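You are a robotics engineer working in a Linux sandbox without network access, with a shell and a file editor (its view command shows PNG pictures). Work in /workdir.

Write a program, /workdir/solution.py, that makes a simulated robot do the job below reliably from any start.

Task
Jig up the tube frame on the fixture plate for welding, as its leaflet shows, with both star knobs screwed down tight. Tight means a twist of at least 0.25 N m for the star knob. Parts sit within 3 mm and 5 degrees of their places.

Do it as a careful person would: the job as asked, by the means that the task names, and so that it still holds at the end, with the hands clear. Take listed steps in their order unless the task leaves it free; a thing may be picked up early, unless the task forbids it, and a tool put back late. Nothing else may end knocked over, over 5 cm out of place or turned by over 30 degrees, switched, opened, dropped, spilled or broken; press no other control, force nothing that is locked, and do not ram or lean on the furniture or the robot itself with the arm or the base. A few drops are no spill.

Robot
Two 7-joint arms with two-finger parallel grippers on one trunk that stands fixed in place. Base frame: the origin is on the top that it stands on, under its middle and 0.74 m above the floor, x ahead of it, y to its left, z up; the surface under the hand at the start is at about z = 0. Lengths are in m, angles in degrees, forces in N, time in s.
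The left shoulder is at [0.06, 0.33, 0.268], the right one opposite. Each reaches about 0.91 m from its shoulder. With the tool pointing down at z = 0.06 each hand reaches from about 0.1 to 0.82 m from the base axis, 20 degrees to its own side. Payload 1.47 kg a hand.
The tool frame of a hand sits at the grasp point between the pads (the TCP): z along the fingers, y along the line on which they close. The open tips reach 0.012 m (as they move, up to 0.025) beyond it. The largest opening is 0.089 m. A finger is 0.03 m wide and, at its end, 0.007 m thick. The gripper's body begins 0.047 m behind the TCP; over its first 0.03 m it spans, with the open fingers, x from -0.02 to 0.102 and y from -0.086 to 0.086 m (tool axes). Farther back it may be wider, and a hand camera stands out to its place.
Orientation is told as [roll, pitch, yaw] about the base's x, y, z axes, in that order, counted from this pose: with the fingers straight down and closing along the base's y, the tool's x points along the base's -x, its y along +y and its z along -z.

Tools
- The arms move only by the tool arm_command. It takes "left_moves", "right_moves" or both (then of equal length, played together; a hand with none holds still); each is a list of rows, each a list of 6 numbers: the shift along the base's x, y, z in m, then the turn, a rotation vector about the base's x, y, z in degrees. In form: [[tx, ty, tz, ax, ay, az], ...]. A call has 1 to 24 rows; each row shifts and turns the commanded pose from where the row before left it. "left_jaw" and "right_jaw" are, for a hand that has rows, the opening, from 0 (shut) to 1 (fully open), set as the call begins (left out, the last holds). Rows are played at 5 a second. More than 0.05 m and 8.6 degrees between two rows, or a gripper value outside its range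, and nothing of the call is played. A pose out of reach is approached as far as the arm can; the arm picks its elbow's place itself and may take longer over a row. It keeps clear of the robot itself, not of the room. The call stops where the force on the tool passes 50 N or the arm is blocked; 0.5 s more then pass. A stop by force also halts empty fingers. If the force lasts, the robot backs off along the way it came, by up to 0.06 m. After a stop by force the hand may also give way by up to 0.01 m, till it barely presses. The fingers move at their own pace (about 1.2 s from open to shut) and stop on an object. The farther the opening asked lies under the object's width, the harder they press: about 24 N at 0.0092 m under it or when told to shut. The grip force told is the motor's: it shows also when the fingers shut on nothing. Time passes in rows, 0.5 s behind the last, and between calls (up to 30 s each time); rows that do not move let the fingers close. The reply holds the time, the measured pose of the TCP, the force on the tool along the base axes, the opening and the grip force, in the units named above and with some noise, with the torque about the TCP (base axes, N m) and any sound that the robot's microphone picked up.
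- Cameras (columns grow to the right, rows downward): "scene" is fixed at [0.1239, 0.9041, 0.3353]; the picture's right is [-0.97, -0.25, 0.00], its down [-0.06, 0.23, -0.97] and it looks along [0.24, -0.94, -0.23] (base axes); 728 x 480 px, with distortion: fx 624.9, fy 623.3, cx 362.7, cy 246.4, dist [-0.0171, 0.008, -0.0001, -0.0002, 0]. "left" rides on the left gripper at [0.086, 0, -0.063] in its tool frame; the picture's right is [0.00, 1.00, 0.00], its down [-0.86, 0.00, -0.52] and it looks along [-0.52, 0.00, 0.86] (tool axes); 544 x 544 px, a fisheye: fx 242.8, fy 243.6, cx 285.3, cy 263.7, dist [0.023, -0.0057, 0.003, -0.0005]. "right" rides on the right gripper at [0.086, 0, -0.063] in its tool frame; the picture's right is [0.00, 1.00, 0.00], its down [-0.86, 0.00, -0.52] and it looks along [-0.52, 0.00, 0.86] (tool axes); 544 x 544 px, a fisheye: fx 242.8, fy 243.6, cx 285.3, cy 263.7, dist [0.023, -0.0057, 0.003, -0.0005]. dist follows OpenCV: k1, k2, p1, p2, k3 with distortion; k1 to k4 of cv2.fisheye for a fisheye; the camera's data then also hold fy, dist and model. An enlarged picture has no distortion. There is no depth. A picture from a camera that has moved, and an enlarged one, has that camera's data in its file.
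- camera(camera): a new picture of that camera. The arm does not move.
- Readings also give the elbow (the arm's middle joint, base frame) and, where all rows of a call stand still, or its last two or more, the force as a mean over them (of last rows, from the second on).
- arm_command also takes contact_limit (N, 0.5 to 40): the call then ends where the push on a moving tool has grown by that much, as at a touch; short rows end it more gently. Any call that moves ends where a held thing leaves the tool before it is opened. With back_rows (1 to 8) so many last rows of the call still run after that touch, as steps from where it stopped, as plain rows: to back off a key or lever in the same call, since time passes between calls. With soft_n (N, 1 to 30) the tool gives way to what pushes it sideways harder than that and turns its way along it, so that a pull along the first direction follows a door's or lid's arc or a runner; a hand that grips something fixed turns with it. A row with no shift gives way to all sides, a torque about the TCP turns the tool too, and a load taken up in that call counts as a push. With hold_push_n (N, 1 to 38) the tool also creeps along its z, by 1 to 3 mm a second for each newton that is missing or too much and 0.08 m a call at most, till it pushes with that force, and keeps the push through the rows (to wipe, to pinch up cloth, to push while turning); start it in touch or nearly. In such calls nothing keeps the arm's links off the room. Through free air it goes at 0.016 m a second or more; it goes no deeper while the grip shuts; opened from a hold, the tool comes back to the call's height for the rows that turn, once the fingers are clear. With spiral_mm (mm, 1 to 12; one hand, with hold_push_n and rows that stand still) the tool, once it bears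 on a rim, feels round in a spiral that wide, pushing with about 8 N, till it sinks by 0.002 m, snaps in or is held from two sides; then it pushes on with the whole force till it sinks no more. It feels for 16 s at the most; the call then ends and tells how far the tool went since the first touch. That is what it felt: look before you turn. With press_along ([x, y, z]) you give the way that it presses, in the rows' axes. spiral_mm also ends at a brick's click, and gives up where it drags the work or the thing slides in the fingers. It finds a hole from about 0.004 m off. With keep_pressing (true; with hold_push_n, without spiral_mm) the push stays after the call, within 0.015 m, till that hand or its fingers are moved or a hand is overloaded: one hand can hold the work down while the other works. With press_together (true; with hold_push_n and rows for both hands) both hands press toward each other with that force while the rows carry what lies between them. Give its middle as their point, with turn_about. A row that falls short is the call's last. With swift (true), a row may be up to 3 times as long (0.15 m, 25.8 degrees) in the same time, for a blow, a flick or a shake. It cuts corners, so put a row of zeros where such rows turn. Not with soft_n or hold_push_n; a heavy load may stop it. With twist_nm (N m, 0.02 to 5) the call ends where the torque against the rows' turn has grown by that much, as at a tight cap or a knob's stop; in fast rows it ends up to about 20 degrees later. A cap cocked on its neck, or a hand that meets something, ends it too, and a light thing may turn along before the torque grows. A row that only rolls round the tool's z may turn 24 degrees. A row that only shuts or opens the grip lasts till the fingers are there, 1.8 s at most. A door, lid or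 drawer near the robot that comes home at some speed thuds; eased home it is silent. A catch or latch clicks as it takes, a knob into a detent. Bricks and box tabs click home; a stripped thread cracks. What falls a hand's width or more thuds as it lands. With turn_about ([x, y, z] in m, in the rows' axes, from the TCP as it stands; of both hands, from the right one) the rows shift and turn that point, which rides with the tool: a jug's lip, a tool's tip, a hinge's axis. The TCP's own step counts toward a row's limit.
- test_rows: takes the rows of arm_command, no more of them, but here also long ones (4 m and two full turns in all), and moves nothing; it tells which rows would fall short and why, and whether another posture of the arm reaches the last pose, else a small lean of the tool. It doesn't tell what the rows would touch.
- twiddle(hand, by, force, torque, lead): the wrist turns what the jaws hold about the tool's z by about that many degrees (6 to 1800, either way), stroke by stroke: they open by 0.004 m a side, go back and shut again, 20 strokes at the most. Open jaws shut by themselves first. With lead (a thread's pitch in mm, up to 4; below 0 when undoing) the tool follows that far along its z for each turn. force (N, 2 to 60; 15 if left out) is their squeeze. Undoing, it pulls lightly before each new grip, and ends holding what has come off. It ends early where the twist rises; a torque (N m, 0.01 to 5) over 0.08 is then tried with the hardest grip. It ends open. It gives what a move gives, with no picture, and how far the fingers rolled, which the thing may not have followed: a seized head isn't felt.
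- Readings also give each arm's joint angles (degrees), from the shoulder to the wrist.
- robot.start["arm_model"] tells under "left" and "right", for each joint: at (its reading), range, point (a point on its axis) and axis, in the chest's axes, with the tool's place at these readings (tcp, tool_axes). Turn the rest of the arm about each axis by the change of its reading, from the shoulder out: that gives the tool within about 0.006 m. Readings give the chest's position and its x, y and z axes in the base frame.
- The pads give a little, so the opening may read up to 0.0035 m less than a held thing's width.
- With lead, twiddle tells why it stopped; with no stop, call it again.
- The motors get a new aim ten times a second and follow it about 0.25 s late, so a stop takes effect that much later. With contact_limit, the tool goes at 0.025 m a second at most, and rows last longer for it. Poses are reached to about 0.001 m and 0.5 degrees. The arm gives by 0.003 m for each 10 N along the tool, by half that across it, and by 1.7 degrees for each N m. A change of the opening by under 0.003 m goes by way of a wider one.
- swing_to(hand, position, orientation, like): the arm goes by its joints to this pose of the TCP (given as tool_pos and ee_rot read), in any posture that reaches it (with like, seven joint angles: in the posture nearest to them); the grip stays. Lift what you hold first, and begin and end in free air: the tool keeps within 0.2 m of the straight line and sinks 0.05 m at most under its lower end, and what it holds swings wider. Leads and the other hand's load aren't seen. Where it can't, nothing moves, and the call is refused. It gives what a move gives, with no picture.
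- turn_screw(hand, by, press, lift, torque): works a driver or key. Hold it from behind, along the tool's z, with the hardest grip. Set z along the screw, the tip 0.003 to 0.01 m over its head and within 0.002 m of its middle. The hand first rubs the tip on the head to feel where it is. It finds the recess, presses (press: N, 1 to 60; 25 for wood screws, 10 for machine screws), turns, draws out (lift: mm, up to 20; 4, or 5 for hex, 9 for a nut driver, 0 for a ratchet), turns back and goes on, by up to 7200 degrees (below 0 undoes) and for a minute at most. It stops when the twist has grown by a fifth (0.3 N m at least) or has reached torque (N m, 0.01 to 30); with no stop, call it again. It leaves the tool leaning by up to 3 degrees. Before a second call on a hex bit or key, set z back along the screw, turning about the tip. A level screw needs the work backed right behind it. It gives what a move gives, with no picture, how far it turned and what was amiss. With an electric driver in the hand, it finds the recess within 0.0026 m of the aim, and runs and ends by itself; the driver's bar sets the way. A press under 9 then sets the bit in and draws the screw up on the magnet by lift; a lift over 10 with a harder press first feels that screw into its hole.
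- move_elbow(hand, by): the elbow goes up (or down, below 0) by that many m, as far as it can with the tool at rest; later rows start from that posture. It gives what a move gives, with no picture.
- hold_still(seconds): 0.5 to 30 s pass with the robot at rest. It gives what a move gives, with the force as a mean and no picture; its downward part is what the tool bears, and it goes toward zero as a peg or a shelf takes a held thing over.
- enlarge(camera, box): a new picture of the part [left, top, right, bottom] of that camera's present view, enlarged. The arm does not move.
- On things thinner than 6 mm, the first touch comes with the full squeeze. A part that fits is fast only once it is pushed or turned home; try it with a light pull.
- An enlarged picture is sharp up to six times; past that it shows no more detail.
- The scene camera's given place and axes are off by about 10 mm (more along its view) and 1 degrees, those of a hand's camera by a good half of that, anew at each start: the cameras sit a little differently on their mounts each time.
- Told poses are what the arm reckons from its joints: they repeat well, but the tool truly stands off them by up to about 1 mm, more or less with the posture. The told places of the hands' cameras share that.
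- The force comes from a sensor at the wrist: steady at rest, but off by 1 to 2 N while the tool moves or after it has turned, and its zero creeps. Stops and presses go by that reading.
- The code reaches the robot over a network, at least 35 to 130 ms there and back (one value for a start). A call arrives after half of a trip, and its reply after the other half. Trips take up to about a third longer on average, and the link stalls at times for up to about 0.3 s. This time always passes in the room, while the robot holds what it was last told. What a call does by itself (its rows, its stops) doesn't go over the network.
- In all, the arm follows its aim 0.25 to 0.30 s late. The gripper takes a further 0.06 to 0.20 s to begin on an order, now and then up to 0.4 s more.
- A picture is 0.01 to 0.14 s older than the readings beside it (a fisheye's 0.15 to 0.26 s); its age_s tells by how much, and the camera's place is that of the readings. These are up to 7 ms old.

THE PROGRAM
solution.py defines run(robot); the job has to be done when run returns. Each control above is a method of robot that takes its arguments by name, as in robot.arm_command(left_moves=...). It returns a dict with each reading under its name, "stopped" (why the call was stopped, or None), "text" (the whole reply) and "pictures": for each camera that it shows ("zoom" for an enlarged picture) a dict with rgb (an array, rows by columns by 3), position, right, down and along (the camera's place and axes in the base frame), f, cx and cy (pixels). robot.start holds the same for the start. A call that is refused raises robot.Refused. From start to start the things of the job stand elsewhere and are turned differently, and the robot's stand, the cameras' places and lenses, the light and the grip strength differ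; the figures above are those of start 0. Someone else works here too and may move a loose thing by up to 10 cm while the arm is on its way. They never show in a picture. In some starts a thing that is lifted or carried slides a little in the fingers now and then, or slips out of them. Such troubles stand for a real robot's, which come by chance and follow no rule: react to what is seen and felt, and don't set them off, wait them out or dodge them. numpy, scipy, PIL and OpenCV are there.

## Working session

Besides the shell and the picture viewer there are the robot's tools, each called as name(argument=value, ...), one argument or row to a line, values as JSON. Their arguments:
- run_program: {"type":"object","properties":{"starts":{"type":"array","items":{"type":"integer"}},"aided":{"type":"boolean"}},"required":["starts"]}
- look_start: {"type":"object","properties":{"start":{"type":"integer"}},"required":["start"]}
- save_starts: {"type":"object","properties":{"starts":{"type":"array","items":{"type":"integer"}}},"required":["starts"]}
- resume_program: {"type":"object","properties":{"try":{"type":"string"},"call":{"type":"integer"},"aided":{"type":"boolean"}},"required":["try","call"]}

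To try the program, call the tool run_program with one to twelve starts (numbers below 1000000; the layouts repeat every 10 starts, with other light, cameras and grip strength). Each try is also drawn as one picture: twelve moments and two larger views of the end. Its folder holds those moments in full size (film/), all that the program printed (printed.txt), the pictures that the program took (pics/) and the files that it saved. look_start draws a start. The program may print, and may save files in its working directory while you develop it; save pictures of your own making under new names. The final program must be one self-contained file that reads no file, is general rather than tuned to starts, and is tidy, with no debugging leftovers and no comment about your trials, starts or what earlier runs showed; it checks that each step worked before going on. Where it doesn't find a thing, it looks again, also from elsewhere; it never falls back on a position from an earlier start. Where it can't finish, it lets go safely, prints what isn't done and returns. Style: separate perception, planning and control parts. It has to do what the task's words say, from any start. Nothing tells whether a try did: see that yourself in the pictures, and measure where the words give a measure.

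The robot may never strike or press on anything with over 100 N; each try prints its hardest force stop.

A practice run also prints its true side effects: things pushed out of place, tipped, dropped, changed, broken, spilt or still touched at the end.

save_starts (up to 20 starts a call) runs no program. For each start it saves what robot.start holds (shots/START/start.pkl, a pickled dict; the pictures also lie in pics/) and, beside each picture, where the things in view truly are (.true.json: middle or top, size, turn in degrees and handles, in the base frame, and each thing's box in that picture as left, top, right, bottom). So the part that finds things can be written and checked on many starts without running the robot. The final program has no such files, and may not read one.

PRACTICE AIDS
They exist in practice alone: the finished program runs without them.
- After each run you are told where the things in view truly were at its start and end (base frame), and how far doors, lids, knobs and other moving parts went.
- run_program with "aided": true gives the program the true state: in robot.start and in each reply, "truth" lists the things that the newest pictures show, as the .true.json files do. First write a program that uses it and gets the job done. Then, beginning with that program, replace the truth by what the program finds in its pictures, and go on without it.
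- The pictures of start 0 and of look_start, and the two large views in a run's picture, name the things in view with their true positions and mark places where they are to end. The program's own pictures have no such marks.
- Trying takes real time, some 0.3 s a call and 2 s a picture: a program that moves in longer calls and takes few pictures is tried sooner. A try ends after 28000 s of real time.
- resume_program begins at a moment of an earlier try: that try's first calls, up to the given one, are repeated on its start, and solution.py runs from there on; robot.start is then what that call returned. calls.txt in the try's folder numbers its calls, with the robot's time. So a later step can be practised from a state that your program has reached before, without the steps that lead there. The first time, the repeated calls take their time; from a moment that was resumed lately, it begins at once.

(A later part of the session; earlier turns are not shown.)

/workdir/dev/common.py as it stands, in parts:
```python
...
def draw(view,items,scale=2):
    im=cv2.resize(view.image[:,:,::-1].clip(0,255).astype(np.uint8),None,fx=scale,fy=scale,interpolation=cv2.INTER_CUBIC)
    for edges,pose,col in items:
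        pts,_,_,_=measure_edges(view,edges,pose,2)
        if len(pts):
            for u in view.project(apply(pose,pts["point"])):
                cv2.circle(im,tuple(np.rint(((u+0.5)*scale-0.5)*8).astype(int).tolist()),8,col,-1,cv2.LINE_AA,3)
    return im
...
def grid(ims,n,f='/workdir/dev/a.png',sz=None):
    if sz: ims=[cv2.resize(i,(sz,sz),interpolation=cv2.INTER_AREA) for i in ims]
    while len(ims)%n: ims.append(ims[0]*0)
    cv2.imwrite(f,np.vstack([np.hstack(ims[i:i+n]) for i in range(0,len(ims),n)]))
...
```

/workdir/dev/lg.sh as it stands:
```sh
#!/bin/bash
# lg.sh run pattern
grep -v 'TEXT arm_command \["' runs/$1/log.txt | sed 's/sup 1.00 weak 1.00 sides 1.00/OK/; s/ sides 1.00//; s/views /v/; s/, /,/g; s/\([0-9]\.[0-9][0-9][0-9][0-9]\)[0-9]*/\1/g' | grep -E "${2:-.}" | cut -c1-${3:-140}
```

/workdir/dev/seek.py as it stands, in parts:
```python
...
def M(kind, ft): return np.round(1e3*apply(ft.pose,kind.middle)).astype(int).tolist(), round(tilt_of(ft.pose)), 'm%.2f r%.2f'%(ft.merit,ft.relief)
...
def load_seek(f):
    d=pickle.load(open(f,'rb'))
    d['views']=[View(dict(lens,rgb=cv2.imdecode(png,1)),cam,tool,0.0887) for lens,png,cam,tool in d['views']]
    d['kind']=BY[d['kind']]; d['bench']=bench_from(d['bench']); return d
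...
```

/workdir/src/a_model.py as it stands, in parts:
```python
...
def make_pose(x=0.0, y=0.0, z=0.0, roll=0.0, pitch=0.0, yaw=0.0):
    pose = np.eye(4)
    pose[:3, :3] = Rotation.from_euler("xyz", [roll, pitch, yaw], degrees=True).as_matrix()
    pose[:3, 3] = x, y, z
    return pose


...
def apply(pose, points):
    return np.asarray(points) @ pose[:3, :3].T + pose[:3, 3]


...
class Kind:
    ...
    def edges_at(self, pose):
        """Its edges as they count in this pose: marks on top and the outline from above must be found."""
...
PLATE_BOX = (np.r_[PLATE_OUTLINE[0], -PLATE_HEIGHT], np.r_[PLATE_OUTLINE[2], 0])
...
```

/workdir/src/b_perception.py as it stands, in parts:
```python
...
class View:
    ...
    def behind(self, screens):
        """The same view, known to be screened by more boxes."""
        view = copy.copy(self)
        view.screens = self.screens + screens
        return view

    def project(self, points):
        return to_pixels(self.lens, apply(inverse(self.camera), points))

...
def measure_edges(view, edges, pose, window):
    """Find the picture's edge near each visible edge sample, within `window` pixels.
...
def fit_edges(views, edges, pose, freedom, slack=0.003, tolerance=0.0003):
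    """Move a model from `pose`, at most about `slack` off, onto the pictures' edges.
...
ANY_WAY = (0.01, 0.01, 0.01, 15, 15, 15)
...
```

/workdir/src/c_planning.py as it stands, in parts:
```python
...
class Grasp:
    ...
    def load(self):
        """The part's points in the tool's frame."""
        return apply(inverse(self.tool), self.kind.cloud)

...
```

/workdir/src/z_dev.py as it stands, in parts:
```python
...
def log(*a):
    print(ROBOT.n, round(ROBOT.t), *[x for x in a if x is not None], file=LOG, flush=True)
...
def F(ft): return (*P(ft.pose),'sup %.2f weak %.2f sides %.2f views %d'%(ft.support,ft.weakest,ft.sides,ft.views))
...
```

```bash
cd /workdir; cat dev/seek.py dev/plan.py dev/mont.py; ls runs/025_start42 | head -80 | tr '\n' ' '
```

```text
exec(open('/workdir/dev/common.py').read())
def M(kind, ft): return np.round(1e3*apply(ft.pose,kind.middle)).astype(int).tolist(), round(tilt_of(ft.pose)), 'm%.2f r%.2f'%(ft.merit,ft.relief)
def bench_from(st):
    b = Bench(st["plate"]); b.fixed = np.float64(st["fixed"])
    if "feet" in st: b.leaflet_feet = st["feet"]
    else:
        f=b.fixed[(abs(b.fixed[:,2]-0.003)<1e-5)&(b.fixed[:,0]>0.3)]; b.leaflet_feet=f[:,:2]-[0.002,0]
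    b.loose = [Part(BY[n], p) for n, p in st["loose"]]; b.seated = {b.places[i]: Part(b.places[i].kind, p) for i, p in st["seated"]}
    return b
def load_seek(f):
    d=pickle.load(open(f,'rb'))
    d['views']=[View(dict(lens,rgb=cv2.imdecode(png,1)),cam,tool,0.0887) for lens,png,cam,tool in d['views']]
    d['kind']=BY[d['kind']]; d['bench']=bench_from(d['bench']); return d
def true_of(d):
    kind,b=d['kind'],d['bench']
    m=sorted((t for t in d['truth'] if t["name"] == kind.name and not any(p.kind is kind and p.holds(np.array(t["centre"]), 0.006) for p in b.parts())),key=lambda t: np.linalg.norm(np.array(t["centre"][:2]) - d['spot'][:2]))
    return [(np.round(1e3*np.array(t["centre"])).astype(int).tolist(), t["tilt"]) for t in m[:2]]
if __name__=='__main__':
  for f in sys.argv[1:]:
    d=load_seek(f); t=time.time(); kind,b=d['kind'],d['bench']
    if len(d['views'])<2: continue
    close=d['hint'] is not None
    fits=find_strays(d['views'],kind,d['spot'],0.02 if close else 0.16,b,[d['hint']] if close else [p.pose for p in b.open_places(kind)])
    print(f[-8:-4],kind.name[-6:],'close' if close else np.round(d['spot'][:2],2),true_of(d),[M(kind,x) for x in fits[:3]],round(time.time()-t),flush=True)
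"""plan.py seek_files: what the planner would do with the part found in a close look"""
import sys
exec(open('/workdir/dev/seek.py').read().split("if __name__")[0])
def S(s): return np.round(np.r_[s[:3]*1e3,s[3:]]).astype(int).tolist()
def found(f):
    cache='/tmp/found_'+f.replace('/','_')
    d=pickle.load(open(f,'rb'))
    if d['hint'] is None or len(d['views'])<2: return None,None
    if not os.path.exists(cache):
        e=load_seek(f); fits=find_strays(e['views'],e['kind'],e['spot'],0.02,e['bench'],[e['hint']])
        pickle.dump([(x.pose,x.merit,x.relief) for x in fits[:1]],open(cache,'wb'))
    fits=pickle.load(open(cache,'rb'))
    if not fits or fits[0][1]<0.92 or fits[0][2]<0.18: return None,None
    return bench_from(d['bench']),Part(BY[d['kind']],fits[0][0]).right_way_up()
if __name__=='__main__':
  for f in sys.argv[1:]:
    b,part=found(f)
    if b is None: continue
    kind=part.kind; b.loose.append(part); ob=b.obstacles(part); t0=time.time()
    places=b.open_places(kind); best='NONE'
    for name,plan in (('direct',lambda s: plan_transfers(part,b.target_for(places[0]),ob,s,0,[])),('aside',lambda s: plan_set_asides(part,b.plate,ob,s,0,[])),('drag',lambda s: plan_drags(part,b.plate,ob,s,0,[]))):
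        o=next(((s,x) for s in b.sides_for(part.middle) for x in [list(itertools.islice(plan(s),1))] if x),None)
        if o:
            x=o[1][0]; best=(name,o[0],len(o[1]))+((S(x[0]),S(x[1]-x[0])[:2]) if name=='drag' else (S(x.take),S(x.put),round(clearance(tool_pose(x.take),x.grasp.width+0.006,ob),4)) if name=='aside' else (S(x.take),)); break
    print(f[-17:-4].replace('/seek_',' '),kind.name[-6:],round(tilt_of(part.pose)),np.round(part.middle*1e3).astype(int).tolist(),'UNDER' if b.uppermost(part) is not part else '',*([best] if best=='NONE' else best),round(time.time()-t0),flush=True)
import pickle,cv2,sys,numpy as np
rows=[]
for f in sys.argv[2:]:
    d=pickle.load(open(f,'rb'))
    ims=[cv2.resize(cv2.imdecode(png,1)[...,::-1],(300,300),interpolation=cv2.INTER_AREA) for lens,png,cam,tool in d['views']][:5]
    ims+= [np.zeros((300,300,3),np.uint8)]*(5-len(ims))
    rows.append(np.hstack(ims))
cv2.imwrite(sys.argv[1],np.vstack(rows))
calls.txt film film.png log.txt pics printed.txt seek_0093.pkl seek_0108.pkl seek_0140.pkl seek_0155.pkl seek_0239.pkl seek_0254.pkl seek_0341.pkl seek_0356.pkl seek_0413.pkl seek_0428.pkl seek_0443.pkl seek_0458.pkl seek_0471.pkl seek_0486.pkl seek_0501.pkl seek_0513.pkl seek_0528.pkl seek_0543.pkl seek_0556.pkl seek_0569.pkl seek_0584.pkl seek_0597.pkl seek_0612.pkl seek_0627.pkl seek_0642.pkl seek_0655.pkl seek_0670.pkl seek_0683.pkl seek_0695.pkl seek_0710.pkl seek_0725.pkl seek_0758.pkl seek_0773.pkl seek_0788.pkl seek_0800.pkl seek_0815.pkl seek_0827.pkl seek_0839.pkl seek_0854.pkl seek_0866.pkl seek_0879.pkl seek_0891.pkl seek_0906.pkl seek_0921.pkl seek_0935.pkl seek_0947.pkl seek_0962.pkl seek_0977.pkl seek_1158.pkl seek_1173.pkl seek_1260.pkl seek_1275.pkl seek_1313.pkl seek_1328.pkl seek_1359.pkl seek_1374.pkl seek_1425.pkl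 seek_1440.pkl seek_1535.pkl seek_1550.pkl solution.py state_0036.pkl state_0056.pkl state_0069.pkl state_0122.pkl state_0183.pkl state_0205.pkl state_0215.pkl state_0274.pkl state_0297.pkl state_0317.pkl state_0376.pkl state_0389.pkl state_0734.pkl 
```

```bash
cd /workdir; cat dev/common.py; python3 - <<'E'
import pickle,cv2,numpy as np
d=pickle.load(open('runs/025_start42/seek_0428.pkl','rb'))
ims=[cv2.imdecode(png,1)[...,::-1] for lens,png,cam,tool in d['views']]
print([i.shape for i in ims]); print([t for t in d['truth'] if 'long' in t['name']])
ims=[cv2.resize(i,(544,544)) for i in ims]
cv2.imwrite('/tmp/m.png',np.vstack([np.hstack(ims[:3]),np.hstack(ims[3:5]+[0*ims[0]])]))
E
```

```text
import sys, json, pickle, glob, time, os
src=''.join(open(f).read() for f in sorted(glob.glob('/workdir/src/[a-y]_*.py')))
exec(compile(src,'/workdir/dev/_all.py','exec'))
open('/workdir/dev/_all.py','w').write(src)
def loadpic(f):
    d=json.load(open(f[:-4]+'.json')); d={k:(np.array(v) if isinstance(v,list) else v) for k,v in d.items()}
    d['rgb']=cv2.imread(f)[:,:,::-1].copy(); return d
def mount_of(s,h):
    d=pickle.load(open(f'/workdir/shots/{s%10}/start.pkl','rb'))
    return inverse(tool_pose(np.r_[d[h+'_tool_pos'],d[h+'_ee_rot']]))@camera_pose(d['pictures'][h])
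def mkview(p,mount,err=np.eye(4),opening=0.0887):
    c=camera_pose(p); return View(p,c@err,c@inverse(mount),opening)
def draw(view,items,scale=2):
    im=cv2.resize(view.image[:,:,::-1].clip(0,255).astype(np.uint8),None,fx=scale,fy=scale,interpolation=cv2.INTER_CUBIC)
    for edges,pose,col in items:
        pts,_,_,_=measure_edges(view,edges,pose,2)
        if len(pts):
            for u in view.project(apply(pose,pts["point"])):
                cv2.circle(im,tuple(np.rint(((u+0.5)*scale-0.5)*8).astype(int).tolist()),8,col,-1,cv2.LINE_AA,3)
    return im
def P(pose):
    return np.round(pose[:3,3]*1e3,2).tolist(), round(float(yaw_of(pose)),2), round(float(tilt_of(pose)),2)
def F(ft): return (*P(ft.pose),'sup %.2f weak %.2f sides %.2f views %d'%(ft.support,ft.weakest,ft.sides,ft.views))
def runviews(run):
    st=pickle.load(open(sorted(glob.glob(f'/workdir/runs/{run}/state_*.pkl'))[0],'rb'))
    def V(name,side=None,op=0.0887):
        side=side or name.split('_')[1]; frame,yaw,mount,err,lens=st['arms'][side]
        p=loadpic(f'/workdir/runs/{run}/pics/{name}.png'); c=inverse(frame)@camera_pose(p); return View(p,c@err,c@inverse(mount),op)
    return st,V
def grid(ims,n,f='/workdir/dev/a.png',sz=None):
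    if sz: ims=[cv2.resize(i,(sz,sz),interpolation=cv2.INTER_AREA) for i in ims]
    while len(ims)%n: ims.append(ims[0]*0)
    cv2.imwrite(f,np.vstack([np.hstack(ims[i:i+n]) for i in range(0,len(ims),n)]))
BY={k.name:k for k in KINDS}
def load_drop(f):
    d=pickle.load(open(f,'rb')); vs=[]
    for lens,png,cam,tool in d['views']:
        vs.append(View(dict(lens,rgb=cv2.imdecode(png,1)),cam,tool,0.0887))
    d['views']=vs; d['kind']=BY[d['kind']]
    for k in ('loose','placed'): d[k]=[Part(BY[n],p) for n,p in d[k]]
    return d
def bgr(v): return v.image[:,:,::-1].clip(0,255).astype(np.uint8).copy()
[(544, 544, 3), (544, 544, 3), (544, 544, 3), (544, 544, 3), (544, 544, 3)]
[{'name': 'long tube', 'centre': [0.28, 0.187, 0.01], 'size': [0.223, 0.02, 0.02], 'yaw': -3.0, 'tilt': 90, 'foot_top_z': [0.0, 0.02]}, {'name': 'long tube', 'centre': [0.319, 0.263, 0.01], 'size': [0.223, 0.02, 0.02], 'yaw': -2.0, 'tilt': 0, 'foot_top_z': [0.0, 0.02]}]
```

View /tmp/m.png

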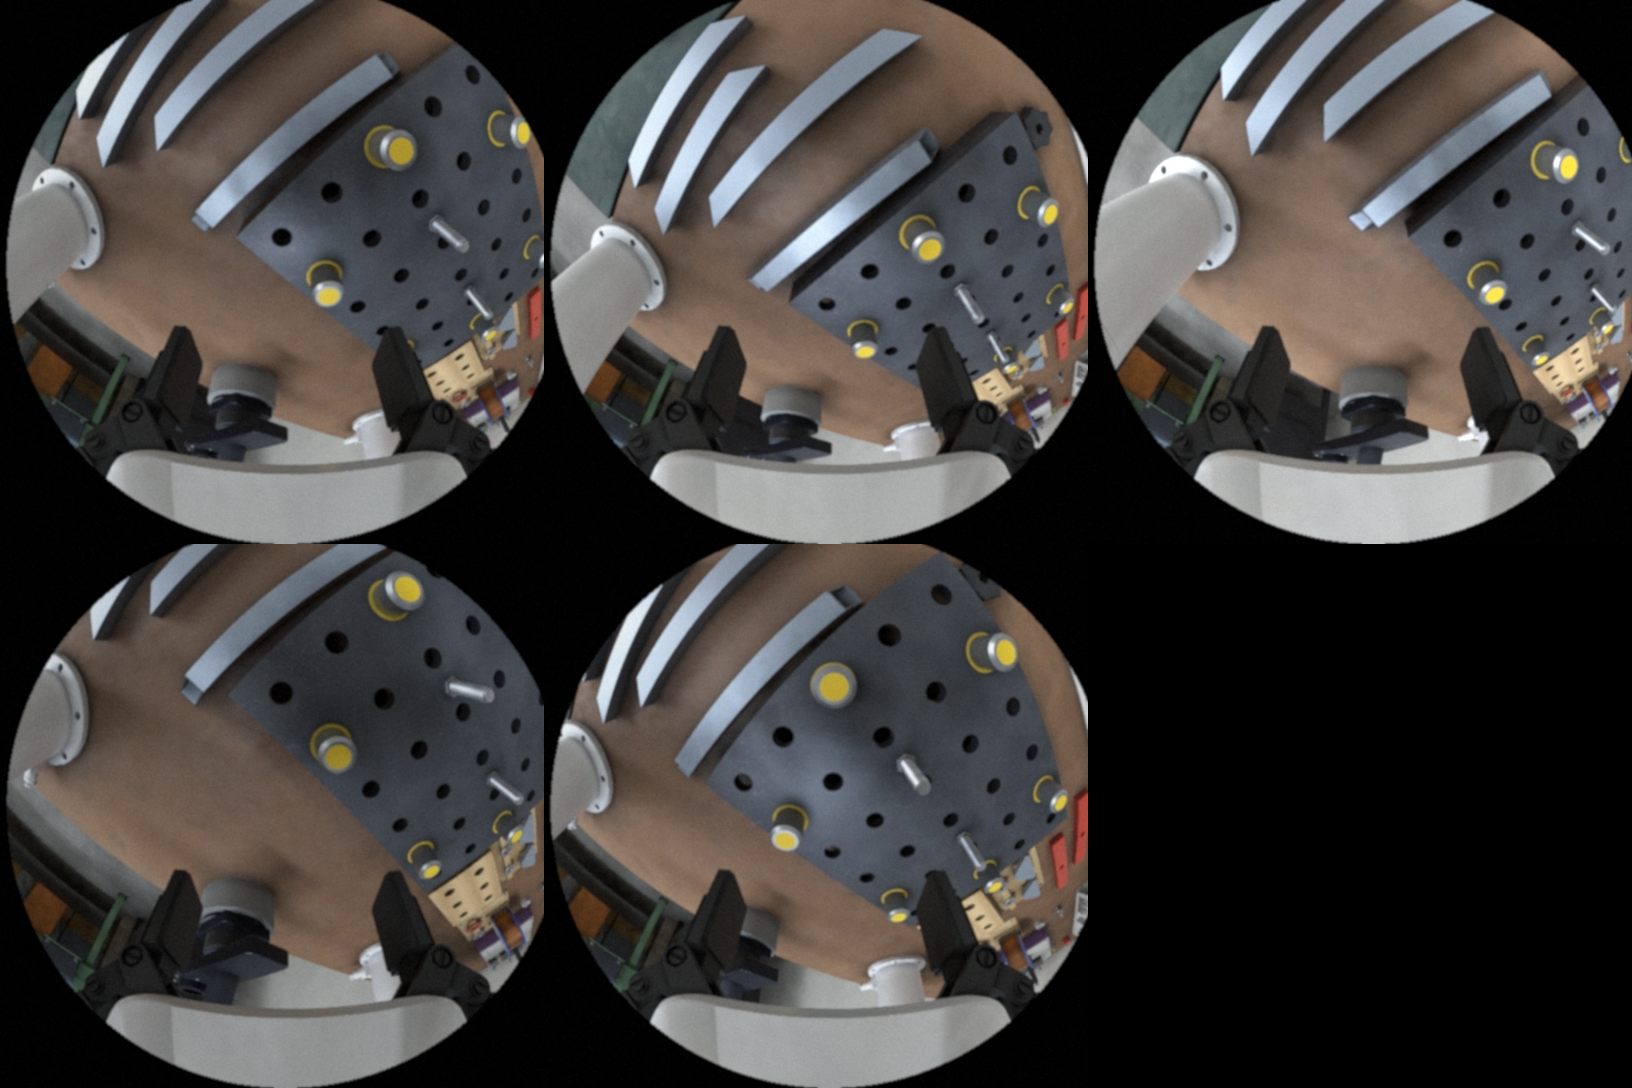

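```bash
cd /workdir; cat > /tmp/t1.py <<'E'
exec(open('/workdir/dev/seek.py').read().split("if __name__")[0])
d=load_seek('runs/025_start42/seek_0428.pkl'); kind=d['kind']; b=d['bench']
views=[v.behind([(b.plate,PLATE_BOX)]) for v in d['views']]
best=None
for roll in (90,-90,0,180):
  for dx in (-0.006,0,0.006):
    pose=make_pose(0.280+dx,0.189,0.010,yaw=-3)@make_pose(roll=roll)@make_pose(*-kind.middle)
    f=fit_edges(views,kind.edges_at(pose),pose,ANY_WAY,0.004,0.0005); f=fit_edges(views,kind.edges_at(f.pose),f.pose,ANY_WAY,0.002,0.0005)
    print(roll,dx,M(kind,f),F(f)[3],round(f.whole,2))
    if roll==90 and dx==0: best=f
pose=best.pose
e=kind.edges_at(pose)
for v in views:
    s,px,n,st=measure_edges(v,e,pose,1.8)
    miss=np.abs(np.sum((v.project(apply(pose,s['point']))-px)*n,1)); ok=(miss<1)&(st>v.faint_edge)
    print(round(v.faint_edge,1),{int(k):(int(ok[s['side']==k].sum()),int((s['side']==k).sum())) for k in np.unique(s['side'])})
ims=[]
for v in views[:2]+views[3:5]:
    im=draw(v,[(e[e['side']>=0],pose,(0,0,255))],3); c=v.project(apply(pose,[[-.1,0,0],[.1,0,0]]))*3
    for q in c:
        x,y=np.clip(q.astype(int),90,544*3-90); ims.append(cv2.resize(im[y-90:y+90,x-90:x+90],(360,360)))
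grid(ims,4,'/tmp/m.png')
E
OMP_NUM_THREADS=1 python3 /tmp/t1.py
```

```text
90 -0.006 ([276, 189, 10], 90, 'm0.64 r0.00') sup 0.58 weak 0.20 sides 1.00 views 5 0.8
90 0 ([281, 188, 10], 90, 'm0.77 r0.00') sup 0.72 weak 0.19 sides 1.00 views 5 0.9
90 0.006 ([285, 188, 10], 91, 'm0.76 r0.00') sup 0.64 weak 0.38 sides 1.00 views 5 0.83
-90 -0.006 ([274, 189, 10], 90, 'm0.63 r0.00') sup 0.58 weak 0.14 sides 1.00 views 5 0.79
-90 0 ([278, 189, 10], 90, 'm0.64 r0.00') sup 0.57 weak 0.22 sides 1.00 views 5 0.8
-90 0.006 ([289, 188, 10], 90, 'm0.63 r0.00') sup 0.58 weak 0.16 sides 1.00 views 5 0.82
0 -0.006 ([277, 189, 10], 0, 'm0.75 r0.00') sup 0.66 weak 0.29 sides 1.00 views 5 0.87
0 0 ([278, 189, 10], 0, 'm0.80 r0.00') sup 0.68 weak 0.40 sides 1.00 views 5 0.88
0 0.006 ([284, 188, 10], 0, 'm0.80 r0.00') sup 0.69 weak 0.37 sides 1.00 views 5 0.88
180 -0.006 ([276, 189, 10], 180, 'm0.72 r0.00') sup 0.64 weak 0.29 sides 1.00 views 5 0.87
180 0 ([279, 188, 10], 180, 'm0.69 r0.00') sup 0.61 weak 0.26 sides 1.00 views 5 0.86
180 0.006 ([285, 188, 10], 180, 'm0.65 r0.00') sup 0.59 weak 0.20 sides 1.00 views 5 0.86
2.7 {-1: (20, 20), 1: (7, 7), 2: (46, 46), 3: (1, 7), 11: (6, 7), 12: (46, 46), 13: (1, 7), 20: (10, 10), 21: (10, 10)}
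2.8 {-1: (58, 64), 1: (6, 7), 2: (46, 46), 11: (1, 7), 12: (45, 46), 21: (7, 10)}
2.8 {-1: (20, 20), 2: (44, 46), 3: (6, 7), 12: (46, 46), 13: (1, 7), 20: (9, 10)}
2.4 {-1: (10, 10), 2: (43, 43), 3: (3, 7), 12: (36, 36), 13: (2, 7), 20: (5, 10)}
2.7 {-1: (8, 20), 1: (7, 7), 2: (46, 46), 11: (2, 7), 12: (46, 46), 21: (10, 10)}
```

View /tmp/m.png

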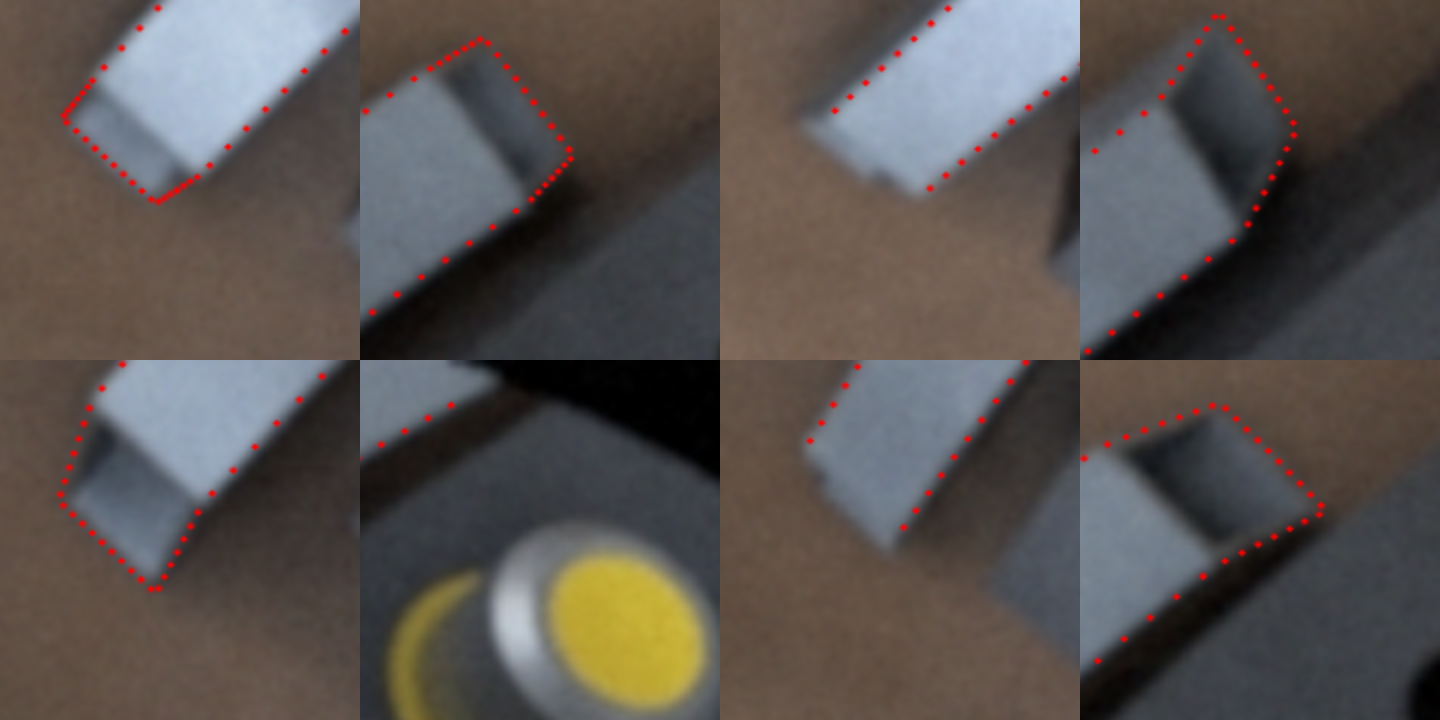

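```bash
cd /workdir; dev/lg.sh 025_start42 "before grasp|in hand|inspect|lowered|review long|strays|chose|drag|set down|TEXT" 170 | awk '$1>=960' | grep -v "TEXT.*short of" | head -90
```

```text
962 1543   strays long tube 5 []
977 1559   strays long tube 5 [([348,-210,11],10,'m0.61 r0.23')]
978 1559   chose right [217.5,227.1,27.7,-0.1,-0.3,-3.1] [250.1,16.8,62.0,0.0,0.0,-270.2] 0
980 1572   before grasp ([-2.72,0.48,0.05],-0.04,0.01) sup 0.76 weak 0.29 v1 0.026 0.0173
991 1589   in hand ([-1.4,0.59,-0.17],-0.1,0.12) sup 0.77 weak 0.57 v2 2
999 1601   lowered [-0.1,-0.3,-0.5,-0.1,-0.1,0.0] False [ 3.2  0.4 -1. ]
1002 1604   inspect ([-9.03,0.54,-0.29],-0.12,0.01) sup 0.78 weak 0.57 v1
1005 1606   inspect ([-1.24,-0.12,-0.22],-0.19,0.0) sup 0.88 weak 0.71 sides 0.75 v1
1009 1617   chose left [319.9,265.1,27.6,0.0,-0.0,-2.5] [405.1,16.3,62.0,0.0,0.0,89.8] 0
1011 1620   before grasp ([-0.25,-0.6,0.54],-0.06,0.0) OK v1 0.026 0.017
1022 1633   in hand ([0.36,-0.8,-0.39],-0.12,0.06) sup 0.96 weak 0.91 v2 2
1030 1641   lowered [0.4,0.0,0.8,0.2,-0.1,0.3] True [ 0.2  0.  -1.8]
1033 1644   inspect ([0.15,-0.01,0.55],-0.19,0.0) OK v1
1034 1644   chose left [284.5,315.4,27.7,0.0,-0.0,3.5] [362.3,-86.1,62.0,0.0,0.0,-0.2] 0
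1036 1649   before grasp ([-0.39,-0.61,0.23],-0.22,0.0) OK v1 0.026 0.017
1046 1662   in hand ([0.75,1.05,-0.39],-0.17,0.13) sup 0.96 weak 0.90 v2 2
1054 1669   lowered [-1.2,-0.2,1.9,0.2,0.1,-0.1] True [ 0.1  0.1 -1.5]
1057 1672   inspect ([-1.06,-0.66,0.16],2.73,0.0) sup 0.96 weak 0.86 v1
1059 1677   chose right [289.3,-88.2,62.2,-0.0,0.0,2.5] [290.3,-85.8,62.0,0.0,0.0,-0.2] 0
1061 1680   before grasp ([-0.33,-0.38,-0.15],0.02,0.0) OK v1 0.026 0.017
1071 1690   in hand ([0.44,-0.42,-0.27],-0.12,0.22) sup 0.94 weak 0.79 v2 2
1079 1701   lowered [0.0,0.0,-0.1,0.2,-0.1,0.0] False [ 0.1 -0.5  0.9]
1082 1704   inspect ([-0.02,-0.13,-0.13],0.06,0.0) OK v1
1084 1708   chose left [305.2,359.0,28.1,0.0,-0.0,0.7] [292.8,119.2,62.0,0.0,0.0,179.8] 0
1086 1710   before grasp ([-0.21,-0.48,0.05],-0.24,0.0) OK v1 0.026 0.017
1097 1726   in hand ([-1.17,-1.24,-0.3],-0.26,0.13) sup 0.94 weak 0.86 v2 2
1104 1735   lowered [0.8,0.4,19.6,0.1,-0.3,0.1] True [-0.1  0.3  0.3]
1108 1737   in hand ([-1.48,-1.19,-0.03],-0.3,0.13) sup 0.94 weak 0.85 v2 2
1115 1746   lowered [-0.1,0.3,20.4,0.1,-0.1,0.2] True [0.  0.1 0.3]
1119 1748   in hand ([-1.65,-1.13,-0.11],-0.26,0.11) sup 0.94 weak 0.88 v2 2
1126 1758   lowered [-0.2,-0.1,20.4,-0.2,0.1,0.2] True [ 0.4 -0.3 -0.1]
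1131 1766   set down [0.4,-0.4,0.1,-0.2,-0.0,0.2] True [ 0.   0.1 -1.3]
1158 1788   strays short tube 4 [([300,216,9],1,'m1.30 r0.70'),([340,385,13],35,'m0.60 r0.43'),([297,224,35],23,'m0.53 r0.44')]
1173 1815   strays short tube 5 [([300,216,10],1,'m1.30 r0.67'),([303,189,18],34,'m0.63 r0.54'),([297,214,37],151,'m0.64 r0.42')]
1185 1834   review long tube ([-2.88,1.31,-4.91],1.2,4.91) sup 0.56 weak 0.14 v2
1185 1834   review long tube ([0.69,-0.01,-0.73],0.25,2.63) sup 0.96 weak 0.91 v3
1186 1834   chose left [335.6,216.0,27.8,1.3,0.0,0.1] [364.8,118.9,62.0,0.0,0.0,-0.2] 0
1188 1842   before grasp ([-0.31,-0.03,0.03],-0.05,0.0) OK v1 0.026 0.017
1198 1852   in hand ([-0.28,-1.16,0.69],-0.24,0.2) sup 0.99 weak 0.96 v2 2
1206 1860   lowered [-0.1,0.0,6.1,-0.1,0.0,0.0] True [0.7 0.1 0.6]
1210 1862   in hand ([-2.24,-1.11,6.06],-0.1,8.21) sup 0.98 weak 0.91 v2 2
1217 1869   lowered [0.5,0.2,21.5,-0.1,0.2,0.2] True [ 0.   0.1 -1.4]
1221 1871   in hand ([-2.31,-1.07,4.93],-0.16,8.25) sup 0.93 weak 0.87 v2 2
1229 1881   lowered [0.8,0.2,6.4,-0.4,0.2,0.4] True [0.2 0.5 0.4]
1233 1888   set down [0.1,0.0,6.4,0.2,-0.1,0.2] True [ 0.   0.  -1.4]
1260 1908   strays short tube 4 [([361,216,10],180,'m1.30 r0.72'),([339,386,14],31,'m0.75 r0.45'),([259,84,51],88,'m0.87 r0.32')]
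1275 1937   strays short tube 5 [([361,216,10],1,'m1.30 r0.70'),([360,215,30],154,'m0.59 r0.46')]
1288 1953   inspect ([0.0,0.0,0.0],-0.0,0.0) sup 0.00 weak 0.00 sides 0.00 v0
1291 1957   inspect ([-0.76,-0.02,0.07],-0.0,0.0) sup 0.99 weak 0.97 v1
1291 1957   review long tube ([0.64,-0.57,-1.02],0.3,0.7) sup 0.48 weak 0.24 v0
1292 1957   inspect ([7.42,4.66,0.21],-1.67,0.01) sup 0.52 weak 0.00 v1
1295 1959   inspect ([7.75,4.83,0.35],-1.69,0.01) sup 0.48 weak 0.00 v1
1298 1961   inspect ([7.46,5.09,-0.19],-1.69,0.01) sup 0.51 weak 0.14 v1
1301 1963   inspect ([2.03,-0.55,0.03],-1.76,0.0) sup 0.48 weak 0.13 v0
1301 1963   review long tube ([-0.02,0.28,-0.24],-0.22,1.49) sup 0.90 weak 0.64 v4
1313 1972   strays long tube 4 [([256,36,44],91,'m0.98 r0.39'),([209,-12,61],5,'m0.65 r0.31'),([253,17,63],70,'m0.43 r0.18')]
1328 2001   strays long tube 5 [([256,17,44],89,'m1.02 r0.42')]
1329 2001   chose left [255.6,16.6,78.1,0.0,0.0,0.0] [275.5,64.6,78.1,0.0,0.0,0.0] 0
1333 2031   drag from [-0.4,0.0,-1.6,-0.2,-0.1,-0.2]
1334 2034   dragged [20.1,46.5,-1.9,-0.4,0.1,-0.3] [19.9,48.0,0.0,0.0,0.0,0.0] [-1.2 -3.6  6.5]
1359 2051   strays long tube 4 [([261,38,43],91,'m1.09 r0.39'),([213,-8,42],89,'m0.73 r0.29'),([214,-8,62],90,'m0.71 r0.29')]
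1374 2079   strays long tube 5 [([261,38,44],91,'m1.05 r0.38')]
1386 2096   review long tube ([0.06,0.3,-0.19],-0.21,2.14) sup 0.92 weak 0.68 v4
1387 2096   chose left [260.5,38.0,69.7,-1.2,-0.0,89.4] [269.7,298.7,30.2,54.0,-0.0,-30.0] 0
1389 2105   before grasp ([0.75,1.51,0.22],0.93,1.53) sup 0.96 weak 0.86 sides 0.62 v1 0.026 0.0095
1399 2122   set down [0.2,-0.6,-0.2,0.2,-0.3,-0.1] True [ 0.2  0.2 -1.3]
1425 2142   strays long tube 4 [([275,312,9],0,'m1.29 r0.73'),([273,310,32],30,'m0.60 r0.50'),([251,12,40],11,'m0.57 r0.03')]
1440 2167   strays long tube 5 [([275,312,10],1,'m1.26 r0.72'),([272,314,32],160,'m0.64 r0.47')]
1454 2185   review long tube ([0.06,0.3,-0.13],-0.3,2.35) sup 0.93 weak 0.71 v4
1455 2185   inspect ([-1.84,0.97,-0.02],0.18,0.0) sup 1.00 weak 1.00 sides 0.75 v1
1458 2189   inspect ([0.09,0.46,0.24],0.03,0.0) sup 0.96 weak 0.86 v1
1461 2195   chose left [274.8,312.3,27.7,0.5,-0.2,-29.3] [250.1,17.0,62.0,0.0,0.0,89.8] 0
1463 2198   before grasp ([-0.19,0.59,0.14],-0.02,0.0) OK v1 0.026 0.0172
1474 2212   in hand ([-1.29,0.65,-0.58],-0.06,0.05) sup 0.93 weak 0.90 v2 2
1481 2222   lowered [0.2,-0.5,16.9,-0.0,-0.3,-0.1] True [ 0.  -0.1 -1.7]
1485 2224   in hand ([-1.36,0.56,-1.07],-0.09,0.18) sup 0.95 weak 0.90 v2 2
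1493 2231   lowered [0.1,0.3,14.5,-0.2,-0.3,0.3] True [-0.1  0.2 -2.1]
1497 2233   in hand ([-1.64,0.94,-1.12],-0.25,1.0) sup 0.95 weak 0.90 v2 2
1503 2241   lowered [0.9,-0.6,22.6,-0.1,-0.3,0.3] True [ 0.8  0.5 -1.2]
1507 2248   set down [-0.1,-0.1,5.5,0.0,0.0,-0.2] True [ 0.1 -0.1 -2. ]
1535 2273   strays long tube 4 [([159,17,9],0,'m1.16 r0.75'),([163,14,43],30,'m0.72 r0.52')]
1550 2303   strays long tube 5 [([160,16,10],180,'m1.30 r0.72'),([162,14,33],23,'m0.53 r0.48')]
1562 2325   review long tube ([0.9,0.39,-0.74],0.94,1.74) sup 0.91 weak 0.68 v4
1563 2325   chose right [159.4,16.3,27.8,0.4,0.2,-90.2] [250.1,17.0,62.0,0.0,0.0,-90.2] 0
1565 2333   before grasp ([1.24,0.2,0.13],-0.11,0.0) OK v1 0.026 0.0172
1575 2343   in hand ([0.35,0.78,0.22],-0.22,0.54) sup 0.98 weak 0.95 v2 2
1582 2350   lowered [0.4,-0.3,19.3,0.1,-0.2,0.2] True [ 1.5 -0.8 -1.3]
```

```bash
cd /workdir; awk '$1>=1440' runs/025_start42/log.txt | cut -c1-330 | grep -v "review stop\|strays" | head -60; cat runs/025_start42/printed.txt | tail -20
```

```text
1440 2167   close TRUE [([275, 311, 10], 180)]
1454 2185   review long tube ([0.06, 0.3, -0.13], -0.3, 2.35) sup 0.93 weak 0.71 sides 1.00 views 4
1454 2185   review short tube ([-2.25, 0.66, -0.91], 0.33, 2.38) sup 0.89 weak 0.75 sides 1.00 views 4
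1455 2185   inspect ([-1.84, 0.97, -0.02], 0.18, 0.0) sup 1.00 weak 1.00 sides 0.75 views 1
1458 2189   inspect ([0.09, 0.46, 0.24], 0.03, 0.0) sup 0.96 weak 0.86 sides 1.00 views 1
1458 2189 UNWIND [ 173.9  -41.  -111.4  104.2  -42.5   65.3 -102.9]
1461 2195   chose left [274.8, 312.3, 27.7, 0.5, -0.2, -29.3] [250.1, 17.0, 62.0, 0.0, 0.0, 89.8] 0
1463 2198   before grasp ([-0.19, 0.59, 0.14], -0.02, 0.0) sup 1.00 weak 1.00 sides 1.00 views 1 0.026 0.0172
1467 2203   down [-0.3, 0.5, 0.4, -0.1, 0.3, -0.1] False [-0.1 -0.1  0.2] j4 174.7
1468 2204   shut 0.02 0.02
1474 2212   in hand ([-1.29, 0.65, -0.58], -0.06, 0.05) sup 0.93 weak 0.90 sides 1.00 views 2 2
1474 2212   local plate [ 0.26 -0.34 -0.55] sup 0.83 weak 0.83 sides 1.00 views 0
1481 2222   lowered [0.2, -0.5, 16.9, -0.0, -0.3, -0.1] True [ 0.  -0.1 -1.7]
1485 2224   in hand ([-1.36, 0.56, -1.07], -0.09, 0.18) sup 0.95 weak 0.90 sides 1.00 views 2 2
1485 2224   local plate [ 0.26 -0.38 -0.57] sup 0.81 weak 0.81 sides 1.00 views 0
1493 2231   lowered [0.1, 0.3, 14.5, -0.2, -0.3, 0.3] True [-0.1  0.2 -2.1]
1497 2233   in hand ([-1.64, 0.94, -1.12], -0.25, 1.0) sup 0.95 weak 0.90 sides 1.00 views 2 2
1497 2233   local plate [ 0.16 -0.36 -0.18] sup 0.83 weak 0.83 sides 1.00 views 0
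1503 2241   lowered [0.9, -0.6, 22.6, -0.1, -0.3, 0.3] True [ 0.8  0.5 -1.2]
1504 2242 MISHAP the long tube did not go into its place
1507 2248   set down [-0.1, -0.1, 5.5, 0.0, 0.0, -0.2] True [ 0.1 -0.1 -2. ]
1510 2252 STEP 6 long tube 7
1535 2273 SEARCH long tube [0.16  0.016 0.01 ] TRUE [([159, 15, 10], 180)]
1550 2303   close TRUE [([159, 15, 10], 180)]
1562 2325   review long tube ([0.9, 0.39, -0.74], 0.94, 1.74) sup 0.91 weak 0.68 sides 1.00 views 4
1562 2325   review short tube ([1.61, -0.21, -0.7], 0.98, 0.7) sup 0.91 weak 0.75 sides 1.00 views 3
1563 2325   chose right [159.4, 16.3, 27.8, 0.4, 0.2, -90.2] [250.1, 17.0, 62.0, 0.0, 0.0, -90.2] 0
1565 2333   before grasp ([1.24, 0.2, 0.13], -0.11, 0.0) sup 1.00 weak 1.00 sides 1.00 views 1 0.026 0.0172
1569 2338   down [0.2, 0.8, -0.1, 0.3, 0.2, 0.2] False [ 0.1  0.4 -0.3] j4 152.5
1570 2339   shut 0.02 0.02
1575 2343   in hand ([0.35, 0.78, 0.22], -0.22, 0.54) sup 0.98 weak 0.95 sides 1.00 views 2 2
1575 2343   local plate [ 0.12 -0.74  0.2 ] sup 0.99 weak 0.99 sides 1.00 views 0
1582 2350   lowered [0.4, -0.3, 19.3, 0.1, -0.2, 0.2] True [ 1.5 -0.8 -1.3]
1583 2350 BLOCKED [250.5, 16.7, 81.7, 0.4, 0.6, -89.9] [249.8, 16.1, 100.0, 0.2, 0.5, -89.8] [ 0.6 -0.1 -2.1] [ 85.2   0.2 -24.1 144.2   0.   34.9 -28.8]
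1583 2350 MISHAP the right arm was blocked
1585 2350 Traceback (most recent call last):
  File "solution.py", line 1855, in fill_all
    self.advance(place)
    ~~~~~~~~~~~~^^^^^^^
  File "solution.py", line 2240, in advance
    now[0] = self.bench.places.index(place); return plain_advance(self, place)
                                                    ~~~~~~~~~~~~~^^^^^^^^^^^^^
  File "solution.py", line 1878, in advance
    elif not (self.push_home(part, place) or self.bring(part, place) or self.make_room(bench.uppermost(part))):
                                             ~~~~~~~~~~^^^^^^^^^^^^^
  File "solution.py", line 1926, in bring
    arm.move(raised(arm.stance, goal[2] + kind.entry + 0.013 - arm.stance[2]), step=0.01, rest=3)
    ~~~~~~~~^^^^^^^^^^^^^^^^^^^^^^^^^^^^^^^^^^^^^^^^^^^^^^^^^^^^^^^^^^^^^^^^^^^^^^^^^^^^^^^^^^^^^
  File "solution.py", line 2254, in move
    return plain(self, *stances, step=step, rest=rest, opening=opening)
  File "solution.py", line 1566, in move
    raise Stuck(f"the {self.side} arm was blocked")
<run_path>.Stuck: the right arm was blocked
During handling of the above exception, another exception occurred:
Traceback (most recent call last):
  File "solution.py", line 2227, in run
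    if not STATE: return plain_run(robot)
                         ~~~~~~~~~^^^^^^^
  File "solution.py", line 2159, in run
    job.work()
  File "solution.py", line 2091, in set_down
    arm.move(*carrying_route(grasp, arm.stance, raised(put, 0.014), self.bench), step=0.03)
    ~~~~~~~~^^^^^^^^^^^^^^^^^^^^^^^^^^^^^^^^^^^^^^^^^^^^^^^^^^^^^^^^^^^^^^^^^^^^^^^^^^^^^^^
  File "solution.py", line 2254, in move
    return plain(self, *stances, step=step, rest=rest, opening=opening)
  File "solution.py", line 1564, in move
    if self.follow(stances, step, rest, opening):
       ~~~~~~~~~~~^^^^^^^^^^^^^^^^^^^^^^^^^^^^^^
  File "solution.py", line 1548, in follow
    stopped = self.command(self.rows(leg), None if first else opening, **options)
  File "solution.py", line 1527, in command
    self.reply = self.robot.arm_command(**{f"{self.side}_moves": rows}, **options)
                 ~~~~~~~~~~~~~~~~~~~~~~^^^^^^^^^^^^^^^^^^^^^^^^^^^^^^^^^^^^^^^^^^^
  File "solution.py", line 2184, in call
    if s.n > s.cap or time.time() > s.end: raise SystemExit("CAP")
                                           ^^^^^^^^^^^^^^^^^^^^^^^
SystemExit: CAP
```

View /workdir/runs/025_start42/film.png

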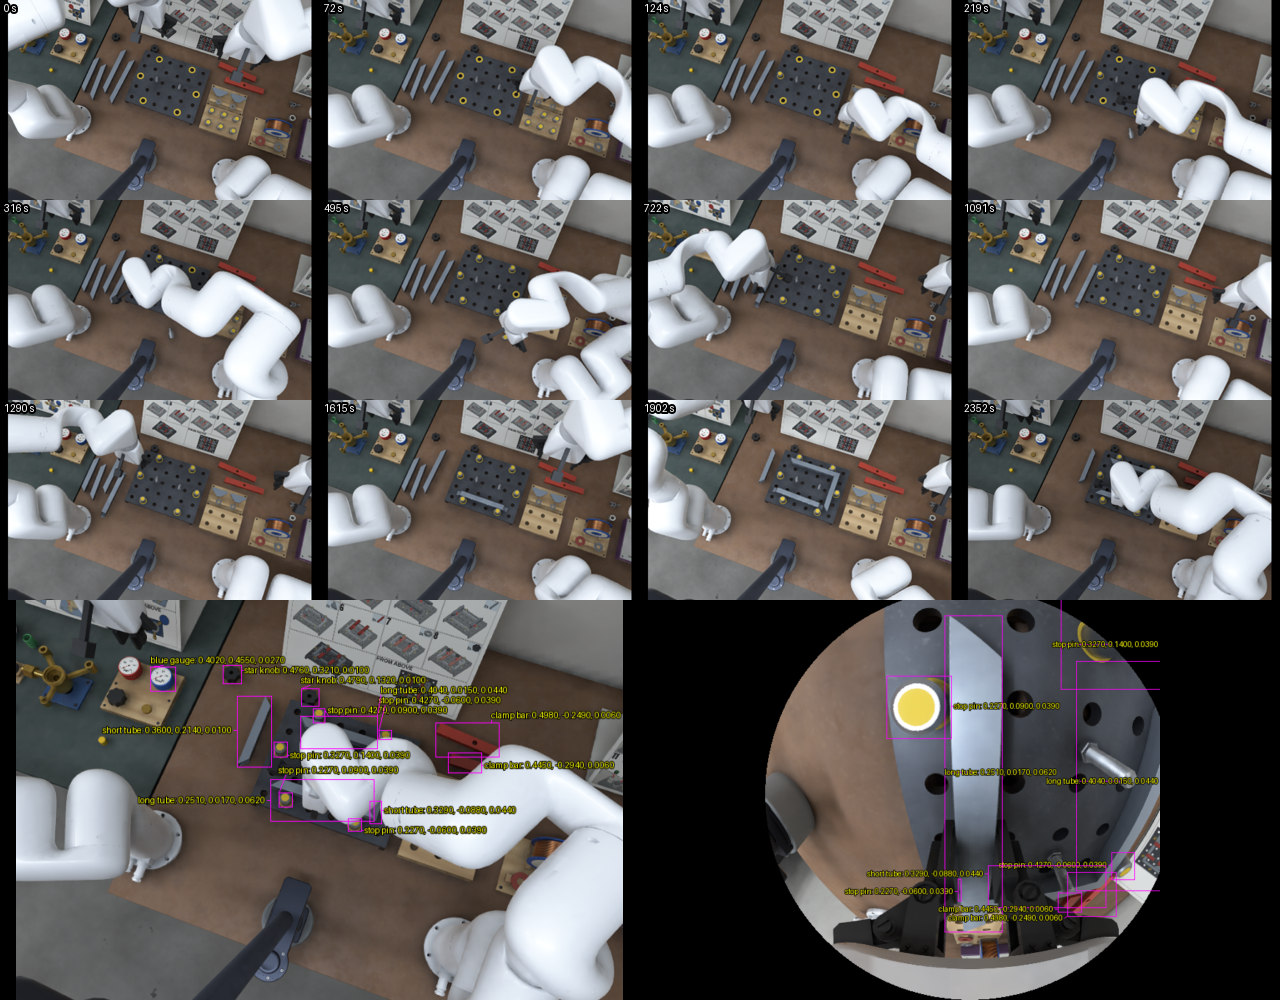

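```bash
cd /workdir; cat > /tmp/t2.py <<'E'
import re,glob,collections,numpy as np
st=collections.defaultdict(list)
for f in sorted(glob.glob('runs/0[12]*/log.txt')):
    if f<'runs/017': continue
    kind=None
    for l in open(f):
        m=re.match(r'\d+ \d+ STEP \d+ (\w+ \w+)',l)
        if m: kind=m.group(1)
        m=re.match(r'(\d+) \d+ +(in hand|before grasp|inspect).* sup ([\d.]+) weak ([\d.]+) sides ([\d.]+)',l)
        if m: st[(m.group(2),kind)].append((float(m.group(3)),float(m.group(4)),f[5:-8]+':'+m.group(1)))
for k in sorted(st):
    v=sorted(st[k]); print(k,len(v),'med',v[len(v)//2][0],'p5',v[len(v)//20][0],[(a,b,c[:3]+c[9:]) for a,b,c in v[:4]])
E
python3 /tmp/t2.py
```

```text
('before grasp', 'clamp bar') 73 med 1.0 p5 0.9 [(0.43, 0.21, '01926:949'), (0.82, 0.17, '01929:609'), (0.86, 0.33, '01929:566'), (0.9, 0.5, '02547:677')]
('before grasp', 'clamp washer') 70 med 0.98 p5 0.81 [(0.69, 0.5, '01821:2462'), (0.77, 0.62, '01925:1203'), (0.78, 0.5, '01821:1873'), (0.81, 0.65, '01925:1339')]
('before grasp', 'corner gusset') 55 med 1.0 p5 0.76 [(0.58, 0.47, '01821:715'), (0.67, 0.5, '01821:381'), (0.76, 0.0, '01924:1440'), (0.87, 0.33, '02441:545')]
('before grasp', 'long tube') 71 med 1.0 p5 0.79 [(0.39, 0.24, '01925:701'), (0.43, 0.26, '02547:184'), (0.76, 0.29, '02542:980'), (0.79, 0.14, '01926:868')]
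('before grasp', 'short tube') 58 med 1.0 p5 0.98 [(0.98, 0.91, '02544:290'), (0.98, 0.93, '01929:317'), (0.98, 0.94, '01924:526'), (0.99, 0.95, '02134:211')]
('before grasp', 'star knob') 49 med 0.96 p5 0.88 [(0.79, 0.71, '01929:815'), (0.81, 0.43, '01931:728'), (0.88, 0.71, '01927:896'), (0.89, 0.5, '02232:614')]
('before grasp', 'stop pin') 167 med 1.0 p5 0.96 [(0.73, 0.53, '01928:521'), (0.86, 0.65, '01930:172'), (0.87, 0.25, '01924:79'), (0.88, 0.5, '01931:142')]
('in hand', 'clamp bar') 60 med 0.98 p5 0.95 [(0.82, 0.17, '02546:602'), (0.94, 0.83, '02544:550'), (0.95, 0.83, '01925:1172'), (0.95, 0.83, '02133:372')]
('in hand', 'clamp washer') 26 med 1.0 p5 1.0 [(1.0, 1.0, '01821:1622'), (1.0, 1.0, '01822:465'), (1.0, 1.0, '01822:488'), (1.0, 1.0, '01926:1102')]
('in hand', 'corner gusset') 38 med 1.0 p5 0.96 [(0.96, 0.89, '02440:623'), (0.96, 0.89, '02544:423'), (0.97, 0.89, '01927:595'), (0.97, 0.91, '02441:555')]
('in hand', 'long tube') 58 med 0.96 p5 0.91 [(0.77, 0.57, '02542:991'), (0.86, 0.64, '02136:173'), (0.91, 0.84, '02545:196'), (0.92, 0.86, '01926:615')]
('in hand', 'short tube') 52 med 0.96 p5 0.91 [(0.91, 0.81, '01927:533'), (0.91, 0.86, '01926:500'), (0.91, 0.87, '01926:734'), (0.92, 0.71, '02546:245')]
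('in hand', 'star knob') 48 med 0.92 p5 0.78 [(0.75, 0.57, '01927:852'), (0.75, 0.64, '01927:975'), (0.78, 0.69, '02134:635'), (0.79, 0.43, '02132:1091')]
('in hand', 'stop pin') 128 med 1.0 p5 1.0 [(0.97, 0.87, '02547:68'), (1.0, 1.0, '01821:109'), (1.0, 1.0, '01821:129'), (1.0, 1.0, '01821:149')]
('inspect', 'clamp bar') 98 med 0.98 p5 0.0 [(0.0, 0.0, '02544:1163'), (0.0, 0.0, '02544:1611'), (0.0, 0.0, '02544:1791'), (0.0, 0.0, '02544:1882')]
('inspect', 'clamp washer') 33 med 1.0 p5 0.64 [(0.62, 0.25, '01822:497'), (0.64, 0.2, '02136:406'), (0.67, 0.33, '01929:694'), (0.68, 0.5, '01929:670')]
('inspect', 'corner gusset') 118 med 1.0 p5 0.67 [(0.41, 0.16, '02440:652'), (0.42, 0.12, '02440:646'), (0.46, 0.25, '02440:649'), (0.47, 0.0, '02440:643')]
('inspect', 'long tube') 60 med 1.0 p5 0.93 [(0.75, 0.0, '01926:859'), (0.78, 0.57, '02542:1002'), (0.88, 0.71, '02542:1005'), (0.93, 0.71, '01926:718')]
('inspect', 'short tube') 63 med 0.99 p5 0.48 [(0.0, 0.0, '01926:576'), (0.0, 0.0, '01929:394'), (0.0, 0.0, '02542:1288'), (0.48, 0.0, '02542:1295')]
('inspect', 'stop pin') 130 med 1.0 p5 1.0 [(0.48, 0.12, '02542:178'), (1.0, 1.0, '01821:117'), (1.0, 1.0, '01821:137'), (1.0, 1.0, '01821:157')]
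```

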